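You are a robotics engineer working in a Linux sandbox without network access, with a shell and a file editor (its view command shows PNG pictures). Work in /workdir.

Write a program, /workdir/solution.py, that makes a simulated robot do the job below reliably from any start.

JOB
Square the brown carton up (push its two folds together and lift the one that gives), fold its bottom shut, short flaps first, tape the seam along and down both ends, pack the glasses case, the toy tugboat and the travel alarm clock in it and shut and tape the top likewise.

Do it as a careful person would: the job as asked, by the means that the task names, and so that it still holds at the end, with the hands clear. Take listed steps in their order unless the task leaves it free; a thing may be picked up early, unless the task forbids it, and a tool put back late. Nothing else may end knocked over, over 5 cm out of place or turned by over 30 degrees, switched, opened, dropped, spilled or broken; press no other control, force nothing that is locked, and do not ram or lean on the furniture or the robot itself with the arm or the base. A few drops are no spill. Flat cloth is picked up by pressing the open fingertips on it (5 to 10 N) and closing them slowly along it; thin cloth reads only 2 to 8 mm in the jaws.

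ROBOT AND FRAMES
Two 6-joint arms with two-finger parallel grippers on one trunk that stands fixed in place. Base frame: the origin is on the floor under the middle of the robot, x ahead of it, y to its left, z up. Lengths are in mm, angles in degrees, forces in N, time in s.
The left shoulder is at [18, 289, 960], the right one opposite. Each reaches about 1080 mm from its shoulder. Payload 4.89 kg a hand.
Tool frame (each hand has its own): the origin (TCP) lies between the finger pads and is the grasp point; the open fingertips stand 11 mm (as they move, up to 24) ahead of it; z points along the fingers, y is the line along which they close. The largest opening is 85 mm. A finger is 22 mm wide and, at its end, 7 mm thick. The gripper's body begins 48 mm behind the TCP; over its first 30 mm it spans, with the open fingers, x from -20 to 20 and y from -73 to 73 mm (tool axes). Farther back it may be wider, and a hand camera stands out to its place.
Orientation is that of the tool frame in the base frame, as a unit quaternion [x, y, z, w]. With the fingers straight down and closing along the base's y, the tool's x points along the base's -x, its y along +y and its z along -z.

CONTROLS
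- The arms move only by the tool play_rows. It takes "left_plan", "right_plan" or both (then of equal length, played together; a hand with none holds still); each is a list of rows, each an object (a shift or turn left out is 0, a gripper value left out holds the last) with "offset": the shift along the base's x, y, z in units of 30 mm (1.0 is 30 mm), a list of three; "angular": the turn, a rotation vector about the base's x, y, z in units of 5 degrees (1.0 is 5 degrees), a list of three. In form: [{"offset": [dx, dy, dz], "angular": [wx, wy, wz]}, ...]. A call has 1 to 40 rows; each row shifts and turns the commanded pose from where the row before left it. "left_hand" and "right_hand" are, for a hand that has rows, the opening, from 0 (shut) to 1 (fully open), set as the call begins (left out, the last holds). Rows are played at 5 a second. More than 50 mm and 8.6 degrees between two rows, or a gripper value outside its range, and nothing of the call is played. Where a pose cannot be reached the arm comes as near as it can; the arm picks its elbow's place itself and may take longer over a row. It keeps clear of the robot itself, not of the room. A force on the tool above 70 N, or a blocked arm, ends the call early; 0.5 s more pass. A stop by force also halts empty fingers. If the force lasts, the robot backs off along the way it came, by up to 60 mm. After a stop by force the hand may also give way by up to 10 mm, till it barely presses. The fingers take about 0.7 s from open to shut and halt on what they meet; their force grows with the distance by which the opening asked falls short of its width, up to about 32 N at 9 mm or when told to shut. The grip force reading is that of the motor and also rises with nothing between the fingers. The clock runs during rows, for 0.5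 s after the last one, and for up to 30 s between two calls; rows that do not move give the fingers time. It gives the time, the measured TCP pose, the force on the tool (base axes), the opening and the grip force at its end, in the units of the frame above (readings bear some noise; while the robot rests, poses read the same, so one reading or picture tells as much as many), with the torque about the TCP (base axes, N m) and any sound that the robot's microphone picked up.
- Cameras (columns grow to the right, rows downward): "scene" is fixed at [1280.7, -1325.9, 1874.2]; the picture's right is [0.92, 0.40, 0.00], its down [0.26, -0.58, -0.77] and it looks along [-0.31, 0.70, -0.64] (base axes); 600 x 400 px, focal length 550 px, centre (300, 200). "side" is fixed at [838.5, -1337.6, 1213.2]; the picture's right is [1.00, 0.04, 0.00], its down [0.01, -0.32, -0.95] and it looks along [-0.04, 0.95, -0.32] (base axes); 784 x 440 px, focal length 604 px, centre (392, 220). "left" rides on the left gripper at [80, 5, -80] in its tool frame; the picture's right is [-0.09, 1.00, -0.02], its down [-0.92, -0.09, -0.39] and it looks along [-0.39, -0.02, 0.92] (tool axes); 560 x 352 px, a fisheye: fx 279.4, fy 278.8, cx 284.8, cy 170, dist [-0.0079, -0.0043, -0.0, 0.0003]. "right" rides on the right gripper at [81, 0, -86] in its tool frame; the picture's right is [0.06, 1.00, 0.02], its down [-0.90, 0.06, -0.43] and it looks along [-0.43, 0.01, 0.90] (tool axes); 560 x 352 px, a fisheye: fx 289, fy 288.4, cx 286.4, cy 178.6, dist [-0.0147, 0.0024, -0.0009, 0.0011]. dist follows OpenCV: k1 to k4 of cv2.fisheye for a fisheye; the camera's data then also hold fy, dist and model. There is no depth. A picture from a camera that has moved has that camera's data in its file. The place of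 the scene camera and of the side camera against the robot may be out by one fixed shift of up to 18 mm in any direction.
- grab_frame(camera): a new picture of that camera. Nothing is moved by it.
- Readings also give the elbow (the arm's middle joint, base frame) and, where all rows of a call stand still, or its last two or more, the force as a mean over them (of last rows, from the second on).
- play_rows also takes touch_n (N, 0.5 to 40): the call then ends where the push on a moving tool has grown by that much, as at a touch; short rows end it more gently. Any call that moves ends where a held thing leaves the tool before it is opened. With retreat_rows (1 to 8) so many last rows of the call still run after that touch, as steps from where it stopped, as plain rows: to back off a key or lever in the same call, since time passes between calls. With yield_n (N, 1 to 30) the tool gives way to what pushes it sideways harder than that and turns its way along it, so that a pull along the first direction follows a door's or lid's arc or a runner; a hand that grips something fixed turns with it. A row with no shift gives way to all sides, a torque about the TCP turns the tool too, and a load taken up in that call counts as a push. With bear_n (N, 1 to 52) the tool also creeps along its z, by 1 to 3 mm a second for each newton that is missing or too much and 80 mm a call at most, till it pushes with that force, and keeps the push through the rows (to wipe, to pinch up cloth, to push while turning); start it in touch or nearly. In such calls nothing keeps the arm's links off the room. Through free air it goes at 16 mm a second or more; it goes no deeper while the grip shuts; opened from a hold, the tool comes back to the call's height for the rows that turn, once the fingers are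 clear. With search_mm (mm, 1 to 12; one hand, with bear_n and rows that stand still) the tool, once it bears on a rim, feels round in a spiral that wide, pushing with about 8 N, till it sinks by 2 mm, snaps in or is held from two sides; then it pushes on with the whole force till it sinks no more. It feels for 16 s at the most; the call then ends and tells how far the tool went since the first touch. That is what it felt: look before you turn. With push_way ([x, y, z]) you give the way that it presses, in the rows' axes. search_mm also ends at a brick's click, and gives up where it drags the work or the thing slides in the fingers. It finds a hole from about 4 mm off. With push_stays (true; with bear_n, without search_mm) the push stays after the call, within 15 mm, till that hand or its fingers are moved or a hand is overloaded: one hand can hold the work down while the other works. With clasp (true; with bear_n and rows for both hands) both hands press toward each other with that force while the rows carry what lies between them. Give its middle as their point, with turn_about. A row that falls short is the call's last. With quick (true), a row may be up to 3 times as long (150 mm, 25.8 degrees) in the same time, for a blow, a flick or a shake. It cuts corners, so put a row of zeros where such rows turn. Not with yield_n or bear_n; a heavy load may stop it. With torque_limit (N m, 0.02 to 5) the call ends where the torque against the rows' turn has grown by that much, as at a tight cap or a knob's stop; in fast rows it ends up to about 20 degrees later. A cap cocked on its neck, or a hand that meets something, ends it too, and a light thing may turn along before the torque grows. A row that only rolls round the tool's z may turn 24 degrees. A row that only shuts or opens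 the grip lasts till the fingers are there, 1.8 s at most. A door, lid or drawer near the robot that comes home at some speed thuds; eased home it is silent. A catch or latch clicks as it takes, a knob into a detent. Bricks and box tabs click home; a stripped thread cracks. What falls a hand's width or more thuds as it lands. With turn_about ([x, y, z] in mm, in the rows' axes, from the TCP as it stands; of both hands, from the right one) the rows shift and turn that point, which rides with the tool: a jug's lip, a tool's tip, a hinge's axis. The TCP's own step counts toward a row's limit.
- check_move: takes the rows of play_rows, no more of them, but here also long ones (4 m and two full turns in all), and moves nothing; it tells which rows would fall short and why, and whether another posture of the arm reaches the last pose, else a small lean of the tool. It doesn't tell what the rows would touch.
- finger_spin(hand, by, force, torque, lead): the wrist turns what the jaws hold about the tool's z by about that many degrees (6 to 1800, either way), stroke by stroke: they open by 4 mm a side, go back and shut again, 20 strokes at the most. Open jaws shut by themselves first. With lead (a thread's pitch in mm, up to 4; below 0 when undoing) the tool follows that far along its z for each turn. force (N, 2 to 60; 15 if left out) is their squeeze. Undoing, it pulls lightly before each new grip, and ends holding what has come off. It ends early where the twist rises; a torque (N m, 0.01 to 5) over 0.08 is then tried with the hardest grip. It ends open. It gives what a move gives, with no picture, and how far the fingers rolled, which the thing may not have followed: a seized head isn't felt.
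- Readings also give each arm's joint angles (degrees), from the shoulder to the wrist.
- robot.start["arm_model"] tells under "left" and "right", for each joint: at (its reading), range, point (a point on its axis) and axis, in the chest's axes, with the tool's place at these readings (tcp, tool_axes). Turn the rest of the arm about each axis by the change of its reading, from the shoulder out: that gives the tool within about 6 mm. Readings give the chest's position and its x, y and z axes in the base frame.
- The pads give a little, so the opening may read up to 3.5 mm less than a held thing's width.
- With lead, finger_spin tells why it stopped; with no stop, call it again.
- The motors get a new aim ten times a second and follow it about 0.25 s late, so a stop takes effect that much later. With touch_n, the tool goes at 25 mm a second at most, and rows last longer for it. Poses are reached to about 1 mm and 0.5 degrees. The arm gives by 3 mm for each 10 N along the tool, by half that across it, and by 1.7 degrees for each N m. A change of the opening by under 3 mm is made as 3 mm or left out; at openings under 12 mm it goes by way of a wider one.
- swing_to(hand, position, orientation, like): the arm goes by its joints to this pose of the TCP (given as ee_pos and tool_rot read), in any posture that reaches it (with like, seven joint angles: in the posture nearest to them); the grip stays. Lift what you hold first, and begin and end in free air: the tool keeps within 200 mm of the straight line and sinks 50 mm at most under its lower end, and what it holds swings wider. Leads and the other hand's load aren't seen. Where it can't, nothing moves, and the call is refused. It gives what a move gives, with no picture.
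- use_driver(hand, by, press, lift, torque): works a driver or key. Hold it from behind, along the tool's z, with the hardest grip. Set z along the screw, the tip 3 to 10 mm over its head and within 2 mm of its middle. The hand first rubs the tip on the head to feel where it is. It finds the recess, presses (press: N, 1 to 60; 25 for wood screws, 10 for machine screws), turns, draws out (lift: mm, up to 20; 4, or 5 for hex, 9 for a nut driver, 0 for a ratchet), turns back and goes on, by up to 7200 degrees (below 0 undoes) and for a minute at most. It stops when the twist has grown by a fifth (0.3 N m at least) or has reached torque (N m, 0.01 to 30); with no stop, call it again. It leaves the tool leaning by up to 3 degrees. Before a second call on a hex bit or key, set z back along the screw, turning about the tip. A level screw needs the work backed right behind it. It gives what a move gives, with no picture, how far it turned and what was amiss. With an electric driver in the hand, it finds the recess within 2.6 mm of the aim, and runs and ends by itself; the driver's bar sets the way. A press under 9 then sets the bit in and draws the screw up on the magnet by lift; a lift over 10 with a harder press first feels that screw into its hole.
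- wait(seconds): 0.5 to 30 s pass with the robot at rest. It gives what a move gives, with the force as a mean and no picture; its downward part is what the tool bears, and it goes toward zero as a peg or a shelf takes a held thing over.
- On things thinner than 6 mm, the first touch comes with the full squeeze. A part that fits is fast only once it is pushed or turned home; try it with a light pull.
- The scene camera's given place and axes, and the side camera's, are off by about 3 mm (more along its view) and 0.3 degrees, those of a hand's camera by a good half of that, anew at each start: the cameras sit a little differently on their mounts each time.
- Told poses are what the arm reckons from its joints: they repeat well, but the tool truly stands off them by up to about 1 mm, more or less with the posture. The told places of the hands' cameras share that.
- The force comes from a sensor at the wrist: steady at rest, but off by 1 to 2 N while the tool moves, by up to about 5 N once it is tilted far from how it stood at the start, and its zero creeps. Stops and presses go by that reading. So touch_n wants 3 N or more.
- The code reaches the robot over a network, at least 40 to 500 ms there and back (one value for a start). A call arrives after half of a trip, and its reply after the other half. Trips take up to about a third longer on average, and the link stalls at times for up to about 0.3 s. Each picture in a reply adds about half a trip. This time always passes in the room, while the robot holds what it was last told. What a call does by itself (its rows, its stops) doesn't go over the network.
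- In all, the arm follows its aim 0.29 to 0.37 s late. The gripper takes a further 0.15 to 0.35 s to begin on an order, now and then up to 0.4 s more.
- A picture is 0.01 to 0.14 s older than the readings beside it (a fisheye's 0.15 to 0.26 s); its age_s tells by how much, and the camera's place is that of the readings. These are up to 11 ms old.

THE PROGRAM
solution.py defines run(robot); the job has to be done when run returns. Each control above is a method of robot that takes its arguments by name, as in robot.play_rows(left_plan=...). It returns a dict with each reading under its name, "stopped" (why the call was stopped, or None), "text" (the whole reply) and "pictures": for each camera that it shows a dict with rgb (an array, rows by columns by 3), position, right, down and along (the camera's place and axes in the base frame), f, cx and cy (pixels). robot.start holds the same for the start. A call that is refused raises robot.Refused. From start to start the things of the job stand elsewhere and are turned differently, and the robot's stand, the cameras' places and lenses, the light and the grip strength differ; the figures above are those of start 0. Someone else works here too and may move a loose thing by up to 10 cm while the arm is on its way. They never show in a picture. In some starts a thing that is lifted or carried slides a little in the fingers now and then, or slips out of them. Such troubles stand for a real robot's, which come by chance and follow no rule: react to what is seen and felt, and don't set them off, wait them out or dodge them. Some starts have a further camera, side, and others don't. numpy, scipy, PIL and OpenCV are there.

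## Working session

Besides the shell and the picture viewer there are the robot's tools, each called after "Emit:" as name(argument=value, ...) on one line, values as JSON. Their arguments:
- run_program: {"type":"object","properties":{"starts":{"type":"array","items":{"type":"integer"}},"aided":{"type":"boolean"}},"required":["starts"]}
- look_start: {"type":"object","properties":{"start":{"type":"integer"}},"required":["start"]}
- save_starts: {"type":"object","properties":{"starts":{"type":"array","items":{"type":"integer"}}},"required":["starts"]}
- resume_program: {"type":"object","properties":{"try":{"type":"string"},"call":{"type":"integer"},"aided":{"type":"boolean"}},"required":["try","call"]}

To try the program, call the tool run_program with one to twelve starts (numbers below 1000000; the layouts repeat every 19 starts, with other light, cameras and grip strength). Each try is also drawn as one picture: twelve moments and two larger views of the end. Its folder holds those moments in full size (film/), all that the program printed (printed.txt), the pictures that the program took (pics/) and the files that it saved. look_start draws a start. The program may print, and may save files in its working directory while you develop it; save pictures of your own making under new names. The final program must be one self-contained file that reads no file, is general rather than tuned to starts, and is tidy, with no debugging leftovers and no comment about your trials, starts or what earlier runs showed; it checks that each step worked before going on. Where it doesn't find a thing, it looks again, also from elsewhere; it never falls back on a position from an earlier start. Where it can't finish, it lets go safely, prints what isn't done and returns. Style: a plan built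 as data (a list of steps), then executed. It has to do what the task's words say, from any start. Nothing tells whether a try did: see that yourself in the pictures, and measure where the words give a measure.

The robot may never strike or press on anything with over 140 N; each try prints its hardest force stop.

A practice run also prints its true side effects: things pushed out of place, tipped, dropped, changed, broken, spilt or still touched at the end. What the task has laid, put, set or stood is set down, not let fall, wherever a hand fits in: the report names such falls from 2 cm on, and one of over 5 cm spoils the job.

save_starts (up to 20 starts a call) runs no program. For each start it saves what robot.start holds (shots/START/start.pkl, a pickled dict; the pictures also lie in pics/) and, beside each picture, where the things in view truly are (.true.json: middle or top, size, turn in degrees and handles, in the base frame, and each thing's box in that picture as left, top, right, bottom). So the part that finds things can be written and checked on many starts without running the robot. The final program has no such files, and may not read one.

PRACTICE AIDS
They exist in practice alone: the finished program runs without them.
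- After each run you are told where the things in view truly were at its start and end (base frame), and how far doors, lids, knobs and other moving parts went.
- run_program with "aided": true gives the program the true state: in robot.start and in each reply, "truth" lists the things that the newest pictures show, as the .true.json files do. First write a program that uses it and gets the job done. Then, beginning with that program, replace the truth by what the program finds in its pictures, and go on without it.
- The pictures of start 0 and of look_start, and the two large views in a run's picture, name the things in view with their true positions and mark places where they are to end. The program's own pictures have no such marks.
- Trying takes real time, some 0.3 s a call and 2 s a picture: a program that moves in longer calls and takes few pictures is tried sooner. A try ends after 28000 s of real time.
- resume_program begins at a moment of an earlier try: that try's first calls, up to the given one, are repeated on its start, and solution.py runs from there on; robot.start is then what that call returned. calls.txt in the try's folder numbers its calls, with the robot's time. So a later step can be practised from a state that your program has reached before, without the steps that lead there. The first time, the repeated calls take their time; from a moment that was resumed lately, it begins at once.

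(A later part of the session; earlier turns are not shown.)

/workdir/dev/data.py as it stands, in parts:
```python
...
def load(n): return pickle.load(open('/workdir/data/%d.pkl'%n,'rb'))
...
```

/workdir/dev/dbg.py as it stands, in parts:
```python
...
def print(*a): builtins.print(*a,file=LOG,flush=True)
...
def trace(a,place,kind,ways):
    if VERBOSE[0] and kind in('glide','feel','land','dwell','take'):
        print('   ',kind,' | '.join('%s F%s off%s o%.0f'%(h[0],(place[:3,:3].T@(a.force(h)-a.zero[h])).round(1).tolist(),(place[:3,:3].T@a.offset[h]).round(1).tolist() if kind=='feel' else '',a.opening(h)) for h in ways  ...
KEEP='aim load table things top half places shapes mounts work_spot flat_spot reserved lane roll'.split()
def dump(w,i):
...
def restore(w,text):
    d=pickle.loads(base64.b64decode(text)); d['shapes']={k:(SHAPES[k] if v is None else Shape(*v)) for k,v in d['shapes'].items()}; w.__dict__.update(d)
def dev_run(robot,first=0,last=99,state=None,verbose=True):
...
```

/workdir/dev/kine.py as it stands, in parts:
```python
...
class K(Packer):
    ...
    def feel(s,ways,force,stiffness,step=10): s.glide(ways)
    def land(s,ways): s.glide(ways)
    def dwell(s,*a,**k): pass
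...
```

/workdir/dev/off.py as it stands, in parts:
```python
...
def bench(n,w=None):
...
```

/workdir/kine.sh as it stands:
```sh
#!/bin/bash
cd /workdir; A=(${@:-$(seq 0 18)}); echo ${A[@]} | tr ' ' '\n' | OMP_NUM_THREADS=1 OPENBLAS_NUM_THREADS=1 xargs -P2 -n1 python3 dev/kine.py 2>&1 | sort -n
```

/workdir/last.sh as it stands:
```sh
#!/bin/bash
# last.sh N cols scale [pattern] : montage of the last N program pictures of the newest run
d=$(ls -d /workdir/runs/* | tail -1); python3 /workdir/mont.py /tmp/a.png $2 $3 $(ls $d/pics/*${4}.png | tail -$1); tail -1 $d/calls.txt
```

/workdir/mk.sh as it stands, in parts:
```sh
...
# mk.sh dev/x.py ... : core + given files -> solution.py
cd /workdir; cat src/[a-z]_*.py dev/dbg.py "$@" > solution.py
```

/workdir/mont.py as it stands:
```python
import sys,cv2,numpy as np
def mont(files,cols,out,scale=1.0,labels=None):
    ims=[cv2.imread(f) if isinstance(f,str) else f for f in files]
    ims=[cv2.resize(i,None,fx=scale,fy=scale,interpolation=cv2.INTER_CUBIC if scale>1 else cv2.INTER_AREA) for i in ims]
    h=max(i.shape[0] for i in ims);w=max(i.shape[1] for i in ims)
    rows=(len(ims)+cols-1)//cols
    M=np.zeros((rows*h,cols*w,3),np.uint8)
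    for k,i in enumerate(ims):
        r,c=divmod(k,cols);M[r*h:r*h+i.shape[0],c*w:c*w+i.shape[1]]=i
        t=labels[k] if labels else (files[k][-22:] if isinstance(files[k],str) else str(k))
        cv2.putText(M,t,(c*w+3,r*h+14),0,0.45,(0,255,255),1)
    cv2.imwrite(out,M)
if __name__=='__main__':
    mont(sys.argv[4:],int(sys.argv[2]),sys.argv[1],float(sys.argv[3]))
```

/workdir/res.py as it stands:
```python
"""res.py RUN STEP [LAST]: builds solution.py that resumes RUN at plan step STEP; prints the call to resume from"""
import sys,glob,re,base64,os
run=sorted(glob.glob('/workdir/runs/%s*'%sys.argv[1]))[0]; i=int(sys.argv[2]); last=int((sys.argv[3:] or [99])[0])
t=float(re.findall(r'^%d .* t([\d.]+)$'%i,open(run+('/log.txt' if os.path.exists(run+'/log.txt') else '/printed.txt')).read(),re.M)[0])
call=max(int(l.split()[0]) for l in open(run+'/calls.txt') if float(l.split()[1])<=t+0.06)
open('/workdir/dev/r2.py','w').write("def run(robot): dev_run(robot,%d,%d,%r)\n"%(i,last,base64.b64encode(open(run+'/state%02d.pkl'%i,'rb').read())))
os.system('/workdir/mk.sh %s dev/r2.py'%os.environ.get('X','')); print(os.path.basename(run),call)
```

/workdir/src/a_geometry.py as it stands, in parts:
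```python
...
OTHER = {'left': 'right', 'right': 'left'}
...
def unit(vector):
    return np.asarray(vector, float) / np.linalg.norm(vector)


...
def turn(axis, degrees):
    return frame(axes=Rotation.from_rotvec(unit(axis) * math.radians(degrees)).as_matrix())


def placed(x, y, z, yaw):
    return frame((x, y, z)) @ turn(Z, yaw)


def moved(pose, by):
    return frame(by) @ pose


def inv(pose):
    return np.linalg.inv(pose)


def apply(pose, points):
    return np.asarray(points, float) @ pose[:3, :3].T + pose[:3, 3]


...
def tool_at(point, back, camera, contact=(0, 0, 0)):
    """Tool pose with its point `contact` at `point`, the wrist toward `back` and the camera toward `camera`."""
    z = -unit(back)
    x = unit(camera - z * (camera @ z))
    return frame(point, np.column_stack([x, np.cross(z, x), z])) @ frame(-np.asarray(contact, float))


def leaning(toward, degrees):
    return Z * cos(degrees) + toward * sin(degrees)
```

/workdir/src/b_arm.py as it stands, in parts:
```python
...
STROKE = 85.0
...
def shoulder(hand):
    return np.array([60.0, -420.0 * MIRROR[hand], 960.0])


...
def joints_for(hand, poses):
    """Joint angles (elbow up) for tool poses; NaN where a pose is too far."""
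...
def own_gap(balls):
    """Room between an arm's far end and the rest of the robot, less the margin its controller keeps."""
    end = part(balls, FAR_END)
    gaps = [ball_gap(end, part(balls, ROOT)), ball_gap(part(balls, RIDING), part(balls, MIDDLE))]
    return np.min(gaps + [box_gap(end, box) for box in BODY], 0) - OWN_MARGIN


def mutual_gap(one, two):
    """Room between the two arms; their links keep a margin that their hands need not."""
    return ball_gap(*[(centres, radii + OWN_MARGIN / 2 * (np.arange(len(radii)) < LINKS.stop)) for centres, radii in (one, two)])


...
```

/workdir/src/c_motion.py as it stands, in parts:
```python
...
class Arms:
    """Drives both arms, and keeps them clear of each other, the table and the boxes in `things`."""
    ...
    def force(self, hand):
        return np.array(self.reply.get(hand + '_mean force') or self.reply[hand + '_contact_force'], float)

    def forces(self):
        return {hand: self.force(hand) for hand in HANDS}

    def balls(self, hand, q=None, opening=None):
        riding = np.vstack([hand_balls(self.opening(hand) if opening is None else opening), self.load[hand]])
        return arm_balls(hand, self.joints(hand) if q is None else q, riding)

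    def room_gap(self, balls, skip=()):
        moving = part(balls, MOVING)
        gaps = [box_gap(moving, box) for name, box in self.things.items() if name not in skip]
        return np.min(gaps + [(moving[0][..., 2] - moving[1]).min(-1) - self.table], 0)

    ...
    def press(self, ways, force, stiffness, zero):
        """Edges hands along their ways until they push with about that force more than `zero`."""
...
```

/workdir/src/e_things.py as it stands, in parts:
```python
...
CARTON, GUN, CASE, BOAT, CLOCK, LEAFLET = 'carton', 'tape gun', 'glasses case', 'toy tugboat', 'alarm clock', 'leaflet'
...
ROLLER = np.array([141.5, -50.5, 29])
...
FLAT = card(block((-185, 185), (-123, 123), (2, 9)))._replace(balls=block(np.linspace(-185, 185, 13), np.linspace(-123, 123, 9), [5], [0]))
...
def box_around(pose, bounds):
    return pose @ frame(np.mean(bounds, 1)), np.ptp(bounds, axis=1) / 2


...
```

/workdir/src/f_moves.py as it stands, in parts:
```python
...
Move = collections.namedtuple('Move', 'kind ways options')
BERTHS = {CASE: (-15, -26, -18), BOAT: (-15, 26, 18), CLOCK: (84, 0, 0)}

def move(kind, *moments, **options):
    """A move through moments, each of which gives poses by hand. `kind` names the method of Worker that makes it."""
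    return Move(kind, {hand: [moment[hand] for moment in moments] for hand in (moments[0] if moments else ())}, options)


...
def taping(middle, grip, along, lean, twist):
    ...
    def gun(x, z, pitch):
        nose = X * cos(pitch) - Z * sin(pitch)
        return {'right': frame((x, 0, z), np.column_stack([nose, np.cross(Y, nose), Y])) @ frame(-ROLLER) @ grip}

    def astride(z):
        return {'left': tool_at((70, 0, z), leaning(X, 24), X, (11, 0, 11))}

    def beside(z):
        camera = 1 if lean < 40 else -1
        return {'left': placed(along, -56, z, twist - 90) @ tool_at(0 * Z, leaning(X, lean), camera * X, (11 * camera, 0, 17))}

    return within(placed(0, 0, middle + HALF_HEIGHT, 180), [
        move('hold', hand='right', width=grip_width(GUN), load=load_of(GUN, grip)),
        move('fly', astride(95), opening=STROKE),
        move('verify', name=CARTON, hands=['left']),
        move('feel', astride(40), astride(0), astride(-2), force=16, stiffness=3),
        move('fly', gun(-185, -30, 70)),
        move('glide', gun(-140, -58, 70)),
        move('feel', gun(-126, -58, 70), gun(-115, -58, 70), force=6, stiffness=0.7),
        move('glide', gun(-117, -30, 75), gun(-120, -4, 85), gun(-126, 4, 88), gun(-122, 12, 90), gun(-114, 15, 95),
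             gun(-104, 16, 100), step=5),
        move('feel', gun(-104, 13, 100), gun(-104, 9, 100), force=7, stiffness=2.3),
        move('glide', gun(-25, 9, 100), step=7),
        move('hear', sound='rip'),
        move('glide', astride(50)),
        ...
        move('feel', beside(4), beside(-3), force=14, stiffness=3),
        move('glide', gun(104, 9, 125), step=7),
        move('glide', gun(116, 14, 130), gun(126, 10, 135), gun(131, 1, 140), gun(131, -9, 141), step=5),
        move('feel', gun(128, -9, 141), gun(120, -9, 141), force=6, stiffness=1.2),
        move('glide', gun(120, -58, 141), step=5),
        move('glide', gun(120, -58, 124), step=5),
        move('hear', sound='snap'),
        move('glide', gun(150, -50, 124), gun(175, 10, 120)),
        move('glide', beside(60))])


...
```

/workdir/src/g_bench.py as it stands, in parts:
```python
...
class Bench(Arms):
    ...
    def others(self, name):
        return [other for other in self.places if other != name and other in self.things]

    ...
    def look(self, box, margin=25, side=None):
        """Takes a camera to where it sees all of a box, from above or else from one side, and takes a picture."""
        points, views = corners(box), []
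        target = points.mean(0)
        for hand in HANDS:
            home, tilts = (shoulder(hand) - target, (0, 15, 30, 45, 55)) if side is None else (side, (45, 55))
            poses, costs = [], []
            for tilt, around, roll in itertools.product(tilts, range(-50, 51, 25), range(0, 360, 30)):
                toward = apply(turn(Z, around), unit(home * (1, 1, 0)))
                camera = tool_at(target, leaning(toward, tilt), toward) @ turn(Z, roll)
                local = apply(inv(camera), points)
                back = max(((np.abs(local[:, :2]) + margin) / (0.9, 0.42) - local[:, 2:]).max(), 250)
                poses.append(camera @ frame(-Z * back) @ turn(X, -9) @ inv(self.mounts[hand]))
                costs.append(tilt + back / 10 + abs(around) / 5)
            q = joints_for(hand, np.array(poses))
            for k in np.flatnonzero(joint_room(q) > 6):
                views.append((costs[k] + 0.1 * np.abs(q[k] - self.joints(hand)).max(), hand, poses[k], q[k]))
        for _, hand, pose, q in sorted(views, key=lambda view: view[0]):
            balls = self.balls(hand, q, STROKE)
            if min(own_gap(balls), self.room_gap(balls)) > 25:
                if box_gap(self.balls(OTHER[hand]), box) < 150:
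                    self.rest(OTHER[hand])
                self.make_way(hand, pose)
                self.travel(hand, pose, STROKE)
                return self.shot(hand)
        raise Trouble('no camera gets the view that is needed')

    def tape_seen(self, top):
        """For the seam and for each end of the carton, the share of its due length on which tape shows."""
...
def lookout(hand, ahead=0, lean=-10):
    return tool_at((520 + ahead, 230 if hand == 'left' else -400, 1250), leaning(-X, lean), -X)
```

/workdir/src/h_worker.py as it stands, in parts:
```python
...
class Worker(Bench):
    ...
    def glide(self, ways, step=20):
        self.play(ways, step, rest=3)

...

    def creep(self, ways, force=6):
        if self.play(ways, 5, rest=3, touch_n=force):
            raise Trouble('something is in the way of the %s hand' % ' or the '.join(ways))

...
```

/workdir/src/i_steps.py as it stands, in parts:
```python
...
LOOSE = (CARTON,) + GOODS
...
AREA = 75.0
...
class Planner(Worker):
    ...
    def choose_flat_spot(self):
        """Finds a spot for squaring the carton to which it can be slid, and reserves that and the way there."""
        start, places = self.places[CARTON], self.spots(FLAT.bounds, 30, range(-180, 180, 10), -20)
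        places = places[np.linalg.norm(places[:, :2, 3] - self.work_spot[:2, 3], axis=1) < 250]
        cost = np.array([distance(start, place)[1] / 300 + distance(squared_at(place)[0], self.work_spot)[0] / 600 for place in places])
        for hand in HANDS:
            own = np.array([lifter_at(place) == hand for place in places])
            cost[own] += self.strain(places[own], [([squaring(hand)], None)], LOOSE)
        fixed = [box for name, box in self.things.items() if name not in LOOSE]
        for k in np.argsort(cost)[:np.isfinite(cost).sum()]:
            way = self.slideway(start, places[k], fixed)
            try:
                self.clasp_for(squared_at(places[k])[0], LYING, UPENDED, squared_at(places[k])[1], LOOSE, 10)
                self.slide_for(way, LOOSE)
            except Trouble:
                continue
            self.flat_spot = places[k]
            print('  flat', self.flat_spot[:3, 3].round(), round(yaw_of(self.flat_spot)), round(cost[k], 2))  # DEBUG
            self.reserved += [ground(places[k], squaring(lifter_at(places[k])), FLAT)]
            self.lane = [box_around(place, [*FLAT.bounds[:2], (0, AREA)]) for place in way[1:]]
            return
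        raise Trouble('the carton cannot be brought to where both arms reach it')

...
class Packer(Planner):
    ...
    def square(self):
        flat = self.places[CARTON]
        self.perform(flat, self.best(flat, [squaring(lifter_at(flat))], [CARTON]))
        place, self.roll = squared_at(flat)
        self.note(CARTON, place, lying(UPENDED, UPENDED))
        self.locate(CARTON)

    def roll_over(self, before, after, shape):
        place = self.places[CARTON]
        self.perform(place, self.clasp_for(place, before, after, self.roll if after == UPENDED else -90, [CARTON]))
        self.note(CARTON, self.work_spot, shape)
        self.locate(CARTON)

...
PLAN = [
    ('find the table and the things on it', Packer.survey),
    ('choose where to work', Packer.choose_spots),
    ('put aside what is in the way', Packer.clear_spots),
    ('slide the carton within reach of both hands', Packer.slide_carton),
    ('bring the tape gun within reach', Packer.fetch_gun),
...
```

```bash
cd /workdir && R=$(ls -d runs/041*); sed -n '/^9 /,/^10 /p' $R/printed.txt | cut -c1-170; sed -n '/^17 /,/^18 /p' $R/printed.txt | cut -c1-170; ls runs/042*; cat runs/042*/log.txt | cut -c1-170
```

```text
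9 tape the bottom t401.7
  locate tape gun (array([1114., -442.,  716.]), 18.0) 1.0
  verify tape gun -0.46
  verify tape gun -0.47
    take l F[-1.0,-0.8,0.4] off o85 | r F[0.1,-0.3,1.0] off o22  t432
    glide r F[0.1,-0.0,-3.8] off o22  t434
  verify carton -0.01
    feel l F[1.1,0.6,15.0] off[0.0,0.0,-6.8] o88  t458
    glide r F[-0.5,0.0,0.2] off o22  t472
    feel r F[4.8,-0.2,0.6] off[2.2,0.0,0.0] o22  t477
    glide r F[-0.1,-0.6,0.6] off o22 ['rip, rip'] t486
    feel r F[-0.3,-0.6,7.6] off[2.2,0.0,-1.6] o22 ['rip'] t490
    glide r F[0.9,-0.8,8.3] off o22 ['rip, rip'] t493
    glide l F[0.0,0.4,-0.3] off o85 ['rip, rip'] t497
    feel l F[-1.3,-0.8,14.0] off[0.0,0.0,-2.3] o69 ['rip, rip'] t512
    glide r F[-0.2,-1.4,1.4] off o22 ['rip, rip, rip'] t520
    glide r F[-0.3,-1.9,1.8] off o22 ['rip, rip, rip'] t525
    feel r F[-5.5,-1.9,1.7] off[3.2,-0.0,-1.6] o22 ['rip'] t533
    glide r F[-5.2,-2.1,2.3] off o22 ['rip'] t536
    glide r F[-10.2,-2.1,6.2] off o22 ['snap'] t540
    glide r F[-0.3,-1.7,1.3] off o22 ['snap'] t542
    glide l F[-0.1,0.1,-0.4] off o68 ['snap'] t545
    land r F[-0.2,-0.1,1.6] off o22  t566
    glide r F[0.2,0.1,4.0] off o44  t570
  locate carton (array([587., -34., 716.]), -39.4) 0.65
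   bbf=90.3 fbf=90.3 lbf=90.0 rbf=90.0 bw=90.1 lw=89.9 rw=89.9 btf=1.7 ltf=-0.1 rtf=-0.0 box [586.0, -33.0, 883.0] -39.0
10 lay the carton on its side t572.8
17 tape the top t977.3
  locate tape gun (array([1113., -445.,  716.]), 19.3) 1.0
  verify tape gun -0.44
  verify tape gun -0.50
    take l F[-0.6,-1.2,0.1] off o85 | r F[0.2,0.1,1.6] off o22  t1008
    glide r F[-0.1,0.3,-4.2] off o22  t1010
  verify carton -0.20
    feel l F[1.4,0.7,15.4] off[0.0,0.0,-7.8] o88  t1035
    glide r F[-0.1,-0.2,0.3] off o22  t1049
    feel r F[5.2,-0.4,-0.2] off[5.0,-0.0,0.0] o22 ['rip'] t1054
    glide r F[0.1,-1.0,0.6] off o22 ['rip, snap, rip'] t1062
    feel r F[-0.1,-0.8,7.9] off[5.0,-0.0,-1.7] o22 ['snap, rip'] t1066
    glide r F[1.1,-0.9,7.9] off o22 ['rip, rip'] t1070
    glide l F[-0.1,0.2,0.0] off o85 ['rip, rip'] t1073
    feel l F[-1.4,-2.0,13.0] off[0.0,0.0,-1.4] o69 ['rip, rip'] t1087
    glide r F[0.0,-1.9,1.3] off o22 ['rip, rip, rip'] t1095
    glide r F[-0.1,-2.1,1.8] off o22 ['rip, rip, rip'] t1100
    feel r F[-5.5,-2.1,2.0] off[6.9,-0.0,-1.7] o22 ['rip'] t1108
    glide r F[-5.1,-1.9,2.1] off o22 ['rip, snap, rip'] t1111
    glide r F[-8.6,-1.9,5.2] off o22 ['rip, snap'] t1115
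    glide r F[-0.2,-1.6,0.8] off o22 ['rip, snap'] t1117
    glide l F[-0.0,-0.1,-0.2] off o68 ['rip, snap'] t1119
    land r F[-0.8,0.3,0.9] off o22  t1142
    glide r F[-0.2,-0.1,3.9] off o44  t1147
  locate carton (array([587., -37., 716.]), -38.6) 0.7
   ftf=90.3 ltf=90.0 btf=90.2 rtf=90.0 lw=89.9 rw=89.9 bw=90.1 fbf=90.0 lbf=89.7 rbf=89.7 box [586.0, -35.0, 725.0] -39.0
18 take the hands clear t1149.6
calls.txt
film
film.png
log.txt
pics
printed.txt
solution.py
state18.pkl
18 x t1150.7
    [ 37  34  32  28  23  16   9  -1 -12 -20]
    [ 0  0  0  0  0  0  0  4 59 93]
    [33 33 31 32 31 31 33 34 34 35]
    [92 91 91 91 91 90 88 93 89 88]
[np.float64(0.5545454545454546), np.float64(0.25), np.float64(0.9818181818181818), np.float64(1.0)]
   ltf=90.0 lw=89.9 btf=90.2 ftf=90.3 lbf=89.7 bw=90.1 bbf=90.0 rtf=90.0 fbf=90.0 rbf=89.7 rw=89.9
```

```bash
cd /workdir && R=$(ls -d runs/041*); awk '$2>1045 && $2<1120' $R/calls.txt | cut -c1-200 | head -40; grep -l "push_way\|bear_n" dev/*.py bak -r | head
```

```text
370 1046.2 s play_rows
371 1047.2 s wait
372 1049.0 s play_rows
373 1050.6 s play_rows
374 1052.3 s play_rows
375 1053.7 s play_rows
376 1062.1 s play_rows
377 1063.5 s play_rows
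378 1065.0 s play_rows
379 1066.4 s play_rows
380 1070.0 s play_rows
381 1071.5 s play_rows
382 1073.4 s play_rows
383 1080.9 s play_rows
384 1081.9 s wait
385 1084.1 s play_rows
386 1085.8 s play_rows
387 1087.4 s play_rows
388 1095.0 s play_rows
389 1100.4 s play_rows
390 1101.9 s play_rows
391 1103.5 s play_rows
392 1104.9 s play_rows
393 1106.3 s play_rows
394 1107.8 s play_rows
395 1111.0 s play_rows
396 1114.8 s play_rows
397 1117.2 s play_rows
398 1119.3 s play_rows
```

```bash
cd /workdir && python3 - <<'E'
import re
s=open('src/f_moves.py').read()
a=s.index("        move('fly', gun(-185, -30, 70)),"); b=s.index("        move('glide', beside(60))])")
s=s[:a]+"""        move('fly', gun(-185, -30, 72)),
        move('roll', gun(-140, -LEG, 72), *[gun(-126, z, 72) for z in np.linspace(-LEG, -7, 5)], stiffness=0.6),
        move('glide', gun(-129, -7, 75), gun(-129, 3, 85), gun(-124, 12, 92), gun(-114, 16, 100), step=5),
        move('roll', gun(-104, 17, 108), *[gun(x, 12, 108) for x in np.linspace(-104, -25, 4)], stiffness=2.3),
        move('hear', sound='rip'),
        move('glide', astride(50)),
        move('fly', beside(50), opening=68),
        move('feel', beside(4), beside(-3), force=14, stiffness=3),
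        move('roll', gun(-25, 14, 108), *[gun(x, 12, 108) for x in np.linspace(-25, 106, 5)], stiffness=2.3),
        move('glide', gun(106, 15, 112), gun(116, 16, 124), gun(126, 11, 134), gun(131, 1, 141), step=5),
        move('roll', gun(131, -8, 141), *[gun(126, z, 141) for z in np.linspace(-8, -LEG, 5)], stiffness=1.0),
        move('glide', gun(120, -LEG, 124), step=5),
        move('hear', sound='snap'),
        move('glide', gun(150, 8 - LEG, 124), gun(175, 10, 120)),
"""+s[b:]
s=s.replace("BERTHS = {","LEG = 58\nBERTHS = {")
open('src/f_moves.py','w').write(s)
s=open('src/h_worker.py').read()
s=s.replace("""    def creep(self""",'''    def roll(self, ways, stiffness, force=7):
        """Comes down on a surface from the first pose, and keeps pressing on it through the others."""
        (hand, (clear, *way)), = ways.items()
        self.glide({hand: [clear]}, 8)
        zero, toward, depth = self.forces(), unit((way[0] - clear)[:3, 3]), 0
        for pose in way:
            self.glide({hand: [moved(pose, depth * toward)]}, 7)
            self.press({hand: toward}, force, stiffness, zero)
            depth = (self.aim[hand] - pose)[:3, 3] @ toward
        self.offset[hand] = self.offset[hand] + (depth - force / stiffness) * toward

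    def creep(self''')
open('src/h_worker.py','w').write(s)
s=open('src/i_steps.py').read()
s=s.replace("self.roll = squared_at","self.quarter = squared_at").replace("self.roll if after","self.quarter if after")
open('src/i_steps.py','w').write(s)
s=open('dev/dbg.py').read()
s=s.replace("lane roll'","lane quarter'").replace("; w.__dict__.update(d)","; d['quarter']=d.pop('roll',d.get('quarter')); w.__dict__.update(d)").replace("('glide','feel','land'","('roll','glide','feel','land'").replace("if kind=='feel'","if kind in('feel','roll')")
open('dev/dbg.py','w').write(s)
E
cat > dev/x.py <<'E'
_play=Arms.play
def play2(s,ways,*a,**k):
    n=len(s.sounds); r=_play(s,ways,*a,**k)
    if s.held and s.held[0]==GUN and 'right' in ways:
        F=s.places[CARTON]@placed(0,0,100,180); G=inv(F)@s.pose('right')@inv(s.held[2]); p=apply(G,ROLLER)
        if np.linalg.norm(p)<200: print('      r',p.round(1).tolist(),(F[:3,:3].T@(s.force('right')-s.zero['right'])).round(1).tolist(),s.sounds[n:] or '')
    return r
Arms.play=play2
PLAN[18]=('x',lambda w:print(w.tape_seen(100)))
E
X=dev/x.py python3 res.py 041 17
```

```text
041_start0 341
```

Emit:
resume_program(try="041_start0", call=341, aided=true)

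```text
start 0: the program ran to its end; ended at 1194 s after 95 calls; force stops 0; side effects: none; picture: runs/043_start0/film.png
truly, at the start (base frame, mm): brown carton middle [750.0, -207.0, 719.0], turned -55.0 degrees; glasses case middle [637.0, 164.0, 733.0], turned 80.0 degrees; brown carton inside top [715.0, -231.0, 796.0], turned -55.0 degrees; toy tugboat middle [767.0, 121.0, 739.0], turned 20.0 degrees; travel alarm clock middle [500.0, -62.0, 744.0], turned -84.0 degrees; brown carton left bottom flap middle [662.0, -225.0, 725.0], turned to 0.0 degrees (shut 90.0, open 0.0); brown carton front bottom flap middle [679.0, -256.0, 719.0], turned to 0.0 degrees (shut 90.0, open 0.0); brown carton back bottom flap middle [764.0, -380.0, 728.0], turned to 0.0 degrees (shut 90.0, open 0.0); brown carton left wall middle [730.0, -178.0, 725.0], turned to 2.0 degrees (shut 90.0, open 0.0); brown carton right bottom flap middle [788.0, -406.0, 722.0], turned to -0.0 degrees (shut 90.0, open 0.0); brown carton back wall middle [835.0, -330.0, 728.0], turned to 178.0 degrees (shut 90.0, open 0.0); brown carton right wall middle [855.0, -359.0, 722.0], turned to 2.0 degrees (shut 90.0, open 0.0); brown carton left top flap middle [798.0, -131.0, 725.0], turned to 0.0 degrees (shut 90.0, open 0.0); brown carton front top flap middle [821.0, -158.0, 719.0], turned to 0.0 degrees (shut 90.0, open 0.0); brown carton back top flap middle [906.0, -281.0, 728.0], turned to 0.0 degrees (shut 90.0, open 0.0); brown carton right top flap middle [923.0, -312.0, 722.0], turned to -0.0 degrees (shut 90.0, open 0.0)
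truly, at the end (base frame, mm): brown carton middle [634.0, 24.0, 767.0], turned -39.0 degrees; toy tugboat middle [603.0, 0.0, 745.0], turned 142.0 degrees; travel alarm clock middle [657.0, -88.0, 751.0], turned -131.0 degrees; brown carton left top flap middle [529.0, 10.0, 811.0], turned to 90.0 degrees (shut 90.0, open 0.0); brown carton left wall middle [499.0, 34.0, 767.0], turned to 89.8 degrees (shut 90.0, open 0.0); brown carton back top flap middle [562.0, -66.0, 815.0], turned to 90.2 degrees (shut 90.0, open 0.0); brown carton front top flap middle [611.0, -6.0, 815.0], turned to 90.3 degrees (shut 90.0, open 0.0); brown carton left bottom flap middle [529.0, 10.0, 723.0], turned to 89.7 degrees (shut 90.0, open 0.0); brown carton back wall middle [539.0, -96.0, 767.0], turned to 90.2 degrees (shut 90.0, open 0.0); brown carton right top flap middle [644.0, -82.0, 811.0], turned to 90.0 degrees (shut 90.0, open 0.0); brown carton back bottom flap middle [562.0, -66.0, 719.0], turned to 90.0 degrees (shut 90.0, open 0.0); brown carton front bottom flap middle [611.0, -6.0, 719.0], turned to 90.0 degrees (shut 90.0, open 0.0); brown carton right wall middle [674.0, -106.0, 767.0], turned to 89.8 degrees (shut 90.0, open 0.0); brown carton right bottom flap middle [644.0, -82.0, 723.0], turned to 89.7 degrees (shut 90.0, open 0.0)
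truly, parts that move: brown carton left bottom flap turns from 90 (shut) to 0 (open) degrees: 0 at the start, -0.1 to 123.9 on the way, 89.7 at the end; brown carton front bottom flap turns from 90 (shut) to 0 (open) degrees: 0 at the start, -1.8 to 90.4 on the way, 90 at the end; brown carton back bottom flap turns from 90 (shut) to 0 (open) degrees: 0 at the start, 0 to 90.4 on the way, 90 at the end; brown carton left wall turns from 90 (shut) to 0 (open) degrees: 2 at the start, 2 to 91.6 on the way, 89.8 at the end; brown carton right bottom flap turns from 90 (shut) to 0 (open) degrees: -0 at the start, -0.1 to 121.7 on the way, 89.7 at the end; brown carton back wall turns from 90 (shut) to 0 (open) degrees: 178 at the start, 88.4 to 178 on the way, 90.2 at the end; brown carton right wall turns from 90 (shut) to 0 (open) degrees: 2 at the start, 2 to 91.6 on the way, 89.8 at the end; brown carton left top flap turns from 90 (shut) to 0 (open) degrees: 0 at the start, -0.1 to 123.2 on the way, 90 at the end
```

```bash
cd /workdir && cut -c1-110 runs/043*/log.txt | sed 's/, /,/g'; ./last.sh 2 2 1
```

```text
17 tape the top t978.4
  locate tape gun (array([1113.,-445., 716.]),19.5) 1.0
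  verify tape gun -0.48
  verify tape gun -0.49
    take l F[-0.4,0.1,0.2] off o85 | r F[-0.2,-0.6,0.7] off o22  t1009
    glide r F[-0.2,-0.1,-4.1] off o22  t1011
  verify carton -0.20
    feel l F[1.0,0.8,14.4] off[0.0,0.0,-7.3] o88  t1034
      r [-184.6,-3.1,-27.2] [0.2,-0.7,-5.0] 
      r [-140.1,-2.0,-55.0] [0.1,0.1,0.3] 
      r [-130.4,-2.0,-56.7] [-2.5,0.1,0.3] 
      r [-127.6,-2.3,-57.9] [-5.5,0.1,0.6] ['rip']
      r [-126.4,-2.4,-58.0] [-6.1,0.2,-0.1] 
      r [-125.8,-2.3,-45.8] [-5.2,0.3,-0.6] ['snap,rip']
      r [-124.9,-2.8,-45.0] [-6.6,0.1,0.3] 
      r [-124.1,-3.0,-32.7] [-5.7,0.2,-0.4] ['rip']
      r [-123.5,-3.0,-32.7] [-7.0,0.2,0.3] 
      r [-122.5,-2.9,-20.4] [-6.2,0.0,-0.6] 
      r [-122.6,-2.3,-7.9] [-6.3,0.4,-0.1] ['rip']
    roll r F[6.3,-0.4,-0.1] off[-2.1,0.0,0.0] o23 ['rip'] t1063
      r [-111.7,-2.5,18.3] [-0.4,1.0,0.5] 
    glide r F[0.4,-1.0,0.5] off o22 ['rip'] t1070
      r [-102.2,-3.4,19.2] [-0.1,1.2,0.6] 
      r [-102.0,-3.8,14.3] [-0.1,1.3,1.0] 
      r [-102.0,-3.7,11.5] [-0.2,1.1,1.1] 
      r [-102.7,-3.7,11.0] [0.7,0.6,7.9] ['rip']
      r [-78.9,-2.4,10.6] [-1.1,0.9,7.9] ['rip']
      r [-52.5,-2.2,10.9] [-1.0,1.2,7.7] ['rip']
      r [-27.1,-2.4,10.8] [-1.0,0.9,7.6] ['rip']
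    roll r F[1.0,-0.9,7.6] off[-2.1,0.0,-2.7] o22 ['rip'] t1082
    glide l F[-0.2,-0.3,-0.6] off o85 ['rip'] t1086
    feel l F[0.7,-2.1,13.8] off[0.0,0.0,-2.2] o69 ['rip'] t1101
      r [-26.3,-2.4,15.8] [-0.0,0.9,0.5] 
      r [-26.2,-2.5,13.9] [0.1,1.2,0.6] 
      r [-25.9,-2.6,11.3] [0.0,1.0,0.7] 
      r [-26.3,-2.9,11.1] [0.7,0.8,7.4] 
      r [2.3,-1.5,11.2] [-1.0,1.3,9.7] ['rip']
      r [4.3,-1.6,11.0] [-0.8,1.1,8.0] 
      r [37.1,-1.6,11.1] [-0.9,1.2,7.5] ['rip']
      r [69.1,-1.3,10.8] [-0.8,1.2,8.0] ['rip']
      r [102.6,-1.7,10.8] [-0.8,1.0,8.1] ['rip']
    roll r F[0.8,-1.0,8.1] off[-2.1,0.0,-4.7] o22 ['rip'] t1117
      r [130.6,-2.0,0.3] [0.3,1.9,1.5] 
    glide r F[-0.3,-1.9,1.5] off o22 ['rip'] t1124
      r [130.5,-1.9,-8.2] [0.3,2.0,1.6] 
      r [125.8,-1.9,-8.1] [0.4,1.8,1.4] 
      r [119.0,-1.3,-8.8] [2.0,1.8,1.3] 
      r [117.3,-1.9,-9.5] [5.3,2.0,2.1] ['rip']
      r [116.7,-1.9,-10.4] [5.9,1.9,2.1] 
      r [116.0,-1.7,-10.8] [6.2,1.9,2.2] 
      r [114.4,-2.5,-11.5] [7.1,1.9,2.2] 
      r [114.6,-2.8,-23.3] [6.0,1.9,2.2] ['rip']
      r [113.2,-3.2,-23.2] [6.6,1.5,1.8] 
      r [113.2,-2.3,-36.0] [7.0,1.7,2.3] ['rip']
      r [113.3,-2.3,-48.3] [6.3,2.0,2.3] ['snap,rip']
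      r [112.8,-3.0,-48.9] [6.9,1.9,2.5] 
      r [112.5,-2.2,-60.8] [6.6,2.1,2.1] ['rip']
    roll r F[-6.6,-2.1,2.1] off[10.0,-0.0,-4.7] o23 ['rip'] t1144
      r [117.9,-3.9,-56.9] [13.1,1.8,7.6] ['snap']
    glide r F[-13.1,-1.8,7.6] off o23 ['snap'] t1148
      r [160.6,-1.1,10.3] [0.1,1.5,1.0] 
    glide r F[-0.1,-1.5,1.0] off o22 ['snap'] t1150
    glide l F[0.2,-0.3,-0.2] off o68 ['snap'] t1152
    land r F[0.4,0.1,1.7] off o22  t1176
    glide r F[-0.2,-0.3,3.9] off o44  t1180
  locate carton (array([587.,-37.,716.]),-38.6) 0.75
   ftf=90.3 ltf=90.0 btf=90.2 rtf=90.0 lw=89.8 rw=89.8 bw=90.2 fbf=90.0 lbf=89.7 rbf=89.7 bbf=90.0
18 x t1183.2
    [ 49  47  44  40  37  29  20  11  -2 -13]
    [93 92 92 93 93 91 92 91 91 89]
    [31 31 32 31 33 32 33 33 32 34]
    [94 93 94 94 89 93 93 91 94 92]
[np.float64(0.7),np.float64(1.0),np.float64(0.9636363636363636),np.float64(1.0)]
   ltf=90.0 lw=89.8 btf=90.2 ftf=90.3 lbf=89.7 bw=90.2 rtf=90.0 bbf=90.0 fbf=90.0 rw=89.8 rbf=89.7
436 1194.1 s grab_frame
```

View /tmp/a.png

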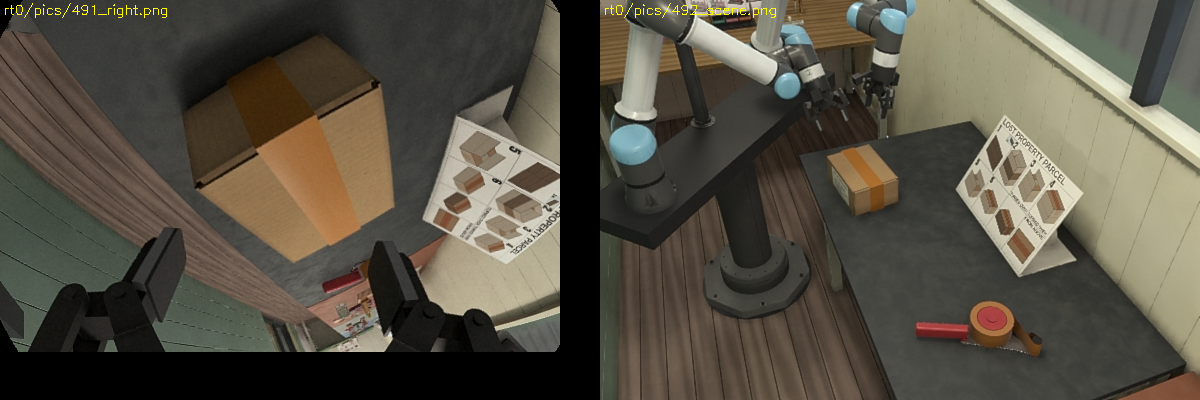

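```bash
cd /workdir
R=$(ls -d runs/040*); (cat $R/log.txt 2>/dev/null || cat $R/printed.txt) | sed -n '/^5 /,$p' | cut -c1-200; grep -h "wall turns" runs/0[0-3]*/printed.txt | head -3
```

```text
5 square the carton up t183.3
  verify carton shift 8 q 0.32 was 0.22
    glide l F[-0.2,-0.5,0.6] off o51 | r F[0.1,0.2,0.2] off o51  t198
    feel l F[-39.1,1.6,10.2] off[5.2,-0.0,0.0] o51 | r F[37.4,-0.7,0.6] off[-5.2,0.0,0.0] o51  t207
    glide l F[-4.6,0.6,-0.7] off o51 | r F[4.6,-0.6,2.1] off o51  t213
    glide l F[-0.1,-0.1,0.1] off o51  t217
    glide r F[15.8,-4.8,48.8] off o56  t220
    dwell l F[0.0,-0.1,0.1] off o51 | r F[15.5,-4.8,48.8] off o56  t224
    glide r F[-0.2,-0.5,0.2] off o51  t230
  locate carton (array([600., -20., 716.]), -49.7) 0.79
   bw=89.2 btf=0.1 bbf=0.1 lw=90.8 ltf=-0.1 lbf=-0.1 rw=90.8 rtf=-0.1 rbf=-0.1 ftf=0.1 fbf=0.1 box [568.0, -52.0, 796.0] -50.0
6 turn its bottom up t238.0
  verify carton shift 16 q 0.28 was 0.19
TROUBLE the carton has moved
rw=90.8 lw=90.8 rbf=-0.1 lbf=-0.1 rtf=-0.1 ltf=-0.1 bw=89.2 bbf=0.1 btf=0.1 fbf=0.1 ftf=0.1 box [568.0, -52.0, 796.0] -50.0
```

```bash
cd /workdir && ls runs/040*/film; python3 mont.py /tmp/a.png 2 0.8 $(ls runs/040*/film/* | tail -5 | head -4)
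```

```text
00_0s.png
01_23s.png
02_36s.png
03_71s.png
04_94s.png
05_107s.png
06_133s.png
07_151s.png
08_189s.png
09_225s.png
10_238s.png
11_258s.png
```

View /tmp/a.png

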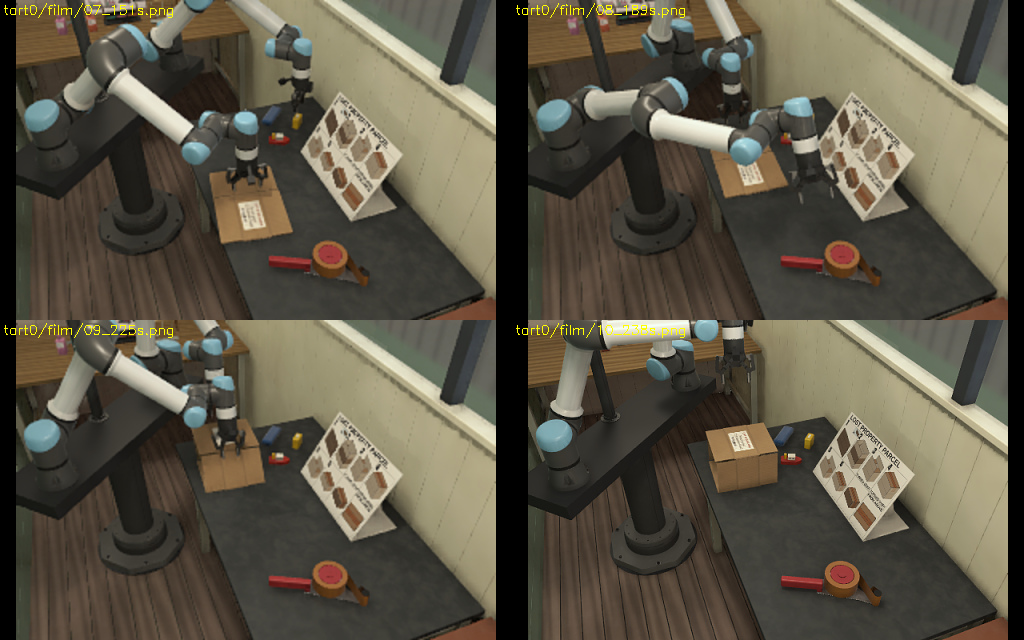

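```bash
cd /workdir && python3 - <<'E'
s=open('src/f_moves.py').read()
s=s.replace("LEG = 58","LEG = 47").replace("np.linspace(-LEG, -7, 5)], stiffness=0.6)","np.linspace(-LEG, -7, 4)], force=5.6, stiffness=0.6)").replace("np.linspace(-8, -LEG, 5)], stiffness=1.0)","np.linspace(-8, -LEG, 4)], force=5.6, stiffness=0.7)")
s=s.replace("4)], stiffness=2.3)","4)], force=7.5, stiffness=2.3)").replace("5)], stiffness=2.3)","5)], force=7.5, stiffness=2.3)")
open('src/f_moves.py','w').write(s)
s=open('src/h_worker.py').read()
s=s.replace("def roll(self, ways, stiffness, force=7)","def roll(self, ways, force, stiffness)")
open('src/h_worker.py','w').write(s)
s=open('src/g_bench.py').read()
s=s.replace("""            balls = self.balls(hand, q, STROKE)
            if min(own_gap(balls), self.room_gap(balls)) > 25:
""","""            balls, resting = self.balls(hand, q, STROKE), self.balls(OTHER[hand], joints_for(OTHER[hand], lookout(OTHER[hand])))
            if min(own_gap(balls), self.room_gap(balls), mutual_gap(balls, resting)) > 25:
""")
open('src/g_bench.py','w').write(s)
s=open('src/i_steps.py').read()
s=s.replace("self.lane = [box_around(place, [*FLAT.bounds[:2], (0, AREA)]) for place in way[1:]]","self.lane = [box_around(place, [*(FLAT.bounds[:2] + (-15, 15)), (0, AREA)]) for place in way[1:]]")
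open('src/i_steps.py','w').write(s)
E
V=1 ./kine.sh 4 5 11 7 15 3 9 18; python3 mont.py /tmp/a.png 4 0.9 /tmp/k{03,04,05,07,09,11,15,18}.png
```

```text
3 FAIL tape the bottom: the right hand does not feel what it should press on sim 450 cpu 16 work [ 605 -122 713.] -55 1.44; flat [ 634 -189 713.] -60 0.06; park glasses case right [872 42 713.] 60 0.35; park toy tugboat left [749 98 713.] 60 0.55; park alarm clock right [943 -93 713.] 0 0.6; park tape gun right [ 950 -627 713.] -60 0.55
4 FAIL tape the bottom: the right hand does not feel what it should press on sim 327 cpu 19 work [ 489 -109 716.] -55 2.43; flat [ 553 -106 716.] -100 0.25; park glasses case left [910 216 716.] -60 1.33; park tape gun left [ 305 -369 716.] -90 0.31
5 FAIL tape the bottom: the right hand does not feel what it should press on sim 412 cpu 27 work [553 -75 720.] -45 1.36; flat [ 605 -137 720.] -50 0.07; park glasses case left [725 121 720.] 150 0.27; park toy tugboat left [721 291 720.] 60 0.61; park alarm clock left [808 208 720.] -150 0.68; park tape gun right [1017 -487 720.] 30 0.3
7 FAIL bring the tape gun within reach: the tape gun lies out of reach sim 141 cpu 16 work [583 -46 717.] -50 1.54; flat [637 -91 717.] -50 0.07; park glasses case left [761 197 717.] -150 0.45; park toy tugboat left [833 97 717.] -120 0.38; park alarm clock left [688 297 717.] 150 0.62
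9 FAIL tape the bottom: the right hand does not feel what it should press on sim 403 cpu 25 work [582 -38 711.] -40 1.58; flat [628 -77 711.] -30 0.12; park toy tugboat left [624 242 711.] 120 0.8; park alarm clock left [816 236 711.] 90 0.53; park tape gun right [1055 -362 711.] 30 0.42
11 FAIL bring the tape gun within reach: the tape gun lies out of reach sim 157 cpu 11 work [508 92 719.] -30 2.4; flat [577 153 719.] 40 0.25; park glasses case left [423 390 719.] -30 0.65; park toy tugboat right [302 478 719.] 90 0.85; park alarm clock right [482 481 719.] -120 0.85
15 FAIL bring the tape gun within reach: the tape gun lies out of reach sim 151 cpu 9 work [592 96 729.] -35 2.8; flat [571 106 729.] 120 0.14; park glasses case right [469 462 729.] -90 0.63; park toy tugboat left [590 436 729.] 60 1.11; park alarm clock left [1016 271 729.] -150 0.79
18 FAIL tape the bottom: the right hand does not feel what it should press on sim 429 cpu 16 work [612 -6 721.] -45 1.74; flat [628 46 721.] 60 0.11; park glasses case left [765 359 721.] -30 0.99; park toy tugboat right [ 944 -326 721.] -120 0.7; park alarm clock right [1015 -191 721.] 180 0.81
```

View /tmp/a.png

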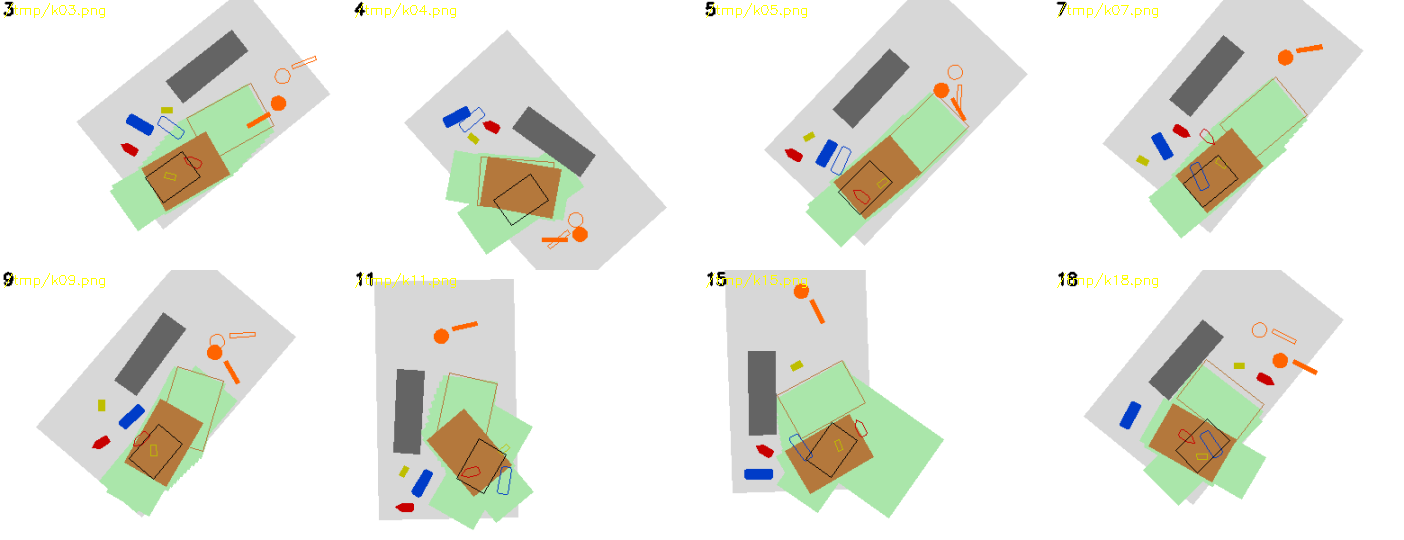

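```bash
cd /workdir && sed -i 's/^    def land(s,ways): s.glide(ways)/    def land(s,ways): s.glide(ways)\n    def roll(s,ways,**k): s.glide(ways)/' dev/kine.py && cat > /tmp/t.py <<'E'
exec(open('/workdir/dev/off.py').read())
for n,hand in ((11,'left'),(7,'right'),(3,'right'),(9,'right'),(15,'left')):
    w=bench(n); place=w.places[GUN]; home = unit(apply(inv(place), shoulder(hand)) * (1, 1, 0))
    print(n,'hub dist',np.linalg.norm((apply(place,(38,10,0))-shoulder(hand))[:2]).round(), 'home',home)
    for r in ((0,26,32,38,44,50) if n!=15 else (200,250,300)):
        pt=np.array((38,10,55))+r*home
        V=[(l,y) for l in np.arange(30,80,2) for y in range(-40,41,3)]
        P=np.array([place@tool_at(pt,leaning(apply(turn(Z,y),home),l),Z,(-9,0,22)) for l,y in V])
        room=w.room(P,[move('fly',{hand:np.eye(4)},opening=0)],[GUN]+list(LOOSE))
        k=room.argmax(); print('  r',r,V[k],room[k].round(1),(room>0).sum(),joints_for(hand,P[k]))
s=pickle.load(open('/workdir/shots/7/start.pkl','rb'))
print([ (j['range']) for j in s['arm_model']['right']['joints']] if 'joints' in s['arm_model']['right'] else s['arm_model']['right'].keys())
E
python3 /tmp/t.py
```

```text
11 hub dist 1112.0 home [0.3 0.9 0. ]
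  r 0 (np.int64(30), -40) -99.0 0 [ -5.6   nan   nan   nan  66.2 130.2]
  r 26 (np.int64(58), -4) -0.3 0 [ -3.8  92.6  12.7 162.2  76.5 171.3]
  r 32 (np.int64(70), -10) -0.2 0 [ -6.   97.6  10.9 176.7  67.3 171.2]
  r 38 (np.int64(70), -10) -0.2 0 [ -6.2  94.4  17.6 180.3  67.2 171.2]
  r 44 (np.int64(58), 26) 2.3 5 [   3.6   95.1    7.3  158.5  108.  -168.3]
  r 50 (np.int64(50), 26) 4.7 16 [   3.    90.7   10.9  149.7  105.8 -166.3]
7 hub dist 1149.0 home [0.2 1.  0. ]
  r 0 (np.int64(30), -40) -99.0 0 [  -3.     nan    nan    nan  108.3 -145. ]
  r 26 (np.int64(30), -40) -99.0 0 [  -3.     nan    nan    nan  108.3 -145. ]
  r 32 (np.int64(30), -40) -99.0 0 [  -3.     nan    nan    nan  108.3 -145. ]
  r 38 (np.int64(30), -40) -99.0 0 [  -3.     nan    nan    nan  108.3 -145. ]
  r 44 (np.int64(30), -40) -99.0 0 [  -3.     nan    nan    nan  108.3 -145. ]
  r 50 (np.int64(30), -40) -99.0 0 [  -3.     nan    nan    nan  108.3 -145. ]
3 hub dist 1085.0 home [0.6 0.8 0. ]
  r 0 (np.int64(60), 14) 3.2 15 [-25.8  95.7   8.2 161.4  68.7 167. ]
  r 26 (np.int64(54), 26) 16.6 169 [-28.2  86.7  22.3 155.8  59.3 154.4]
  r 32 (np.int64(54), 29) 18.9 216 [-28.8  85.7  23.9 155.   56.6 151.4]
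  r 38 (np.int64(50), 29) 20.9 258 [-28.4  83.5  25.9 150.7  58.9 149.6]
  r 44 (np.int64(52), 32) 23.2 294 [-29.3  82.9  28.2 152.6  55.3 147.3]
  r 50 (np.int64(54), 35) 24.9 330 [-30.1  82.6  29.9 153.9  51.6 144.9]
9 hub dist 1080.0 home [0. 1. 0.]
  r 0 (np.int64(58), 17) 6.5 33 [ -8.7  93.4  11.9 160.1  66.9 164.5]
  r 26 (np.int64(54), 29) 18.3 206 [-11.1  86.2  23.3 155.2  57.2 152.1]
  r 32 (np.int64(50), 29) 20.3 243 [-10.7  83.9  25.3 151.   59.5 150.3]
  r 38 (np.int64(52), 32) 22.8 283 [-11.6  83.3  27.8 153.   55.9 148. ]
  r 44 (np.int64(54), 35) 24.5 318 [-12.4  83.   29.5 154.4  52.2 145.7]
  r 50 (np.int64(46), 32) 25.0 354 [-10.9  79.8  30.9 147.   59.6 145.5]
15 hub dist 1345.0 home [-0.8  0.6  0. ]
  r 200 (np.int64(30), -40) -99.0 0 [ -4.6   nan   nan   nan  66.4 130.8]
  r 250 (np.int64(30), -40) -99.0 0 [ -5.3   nan   nan   nan  66.2 130.1]
  r 300 (np.int64(52), 35) 11.3 67 [   5.5   87.8   16.3  151.6  114.6 -159. ]
dict_keys(['at', 'range', 'point', 'axis', 'slides', 'tcp', 'tool_axes'])
```

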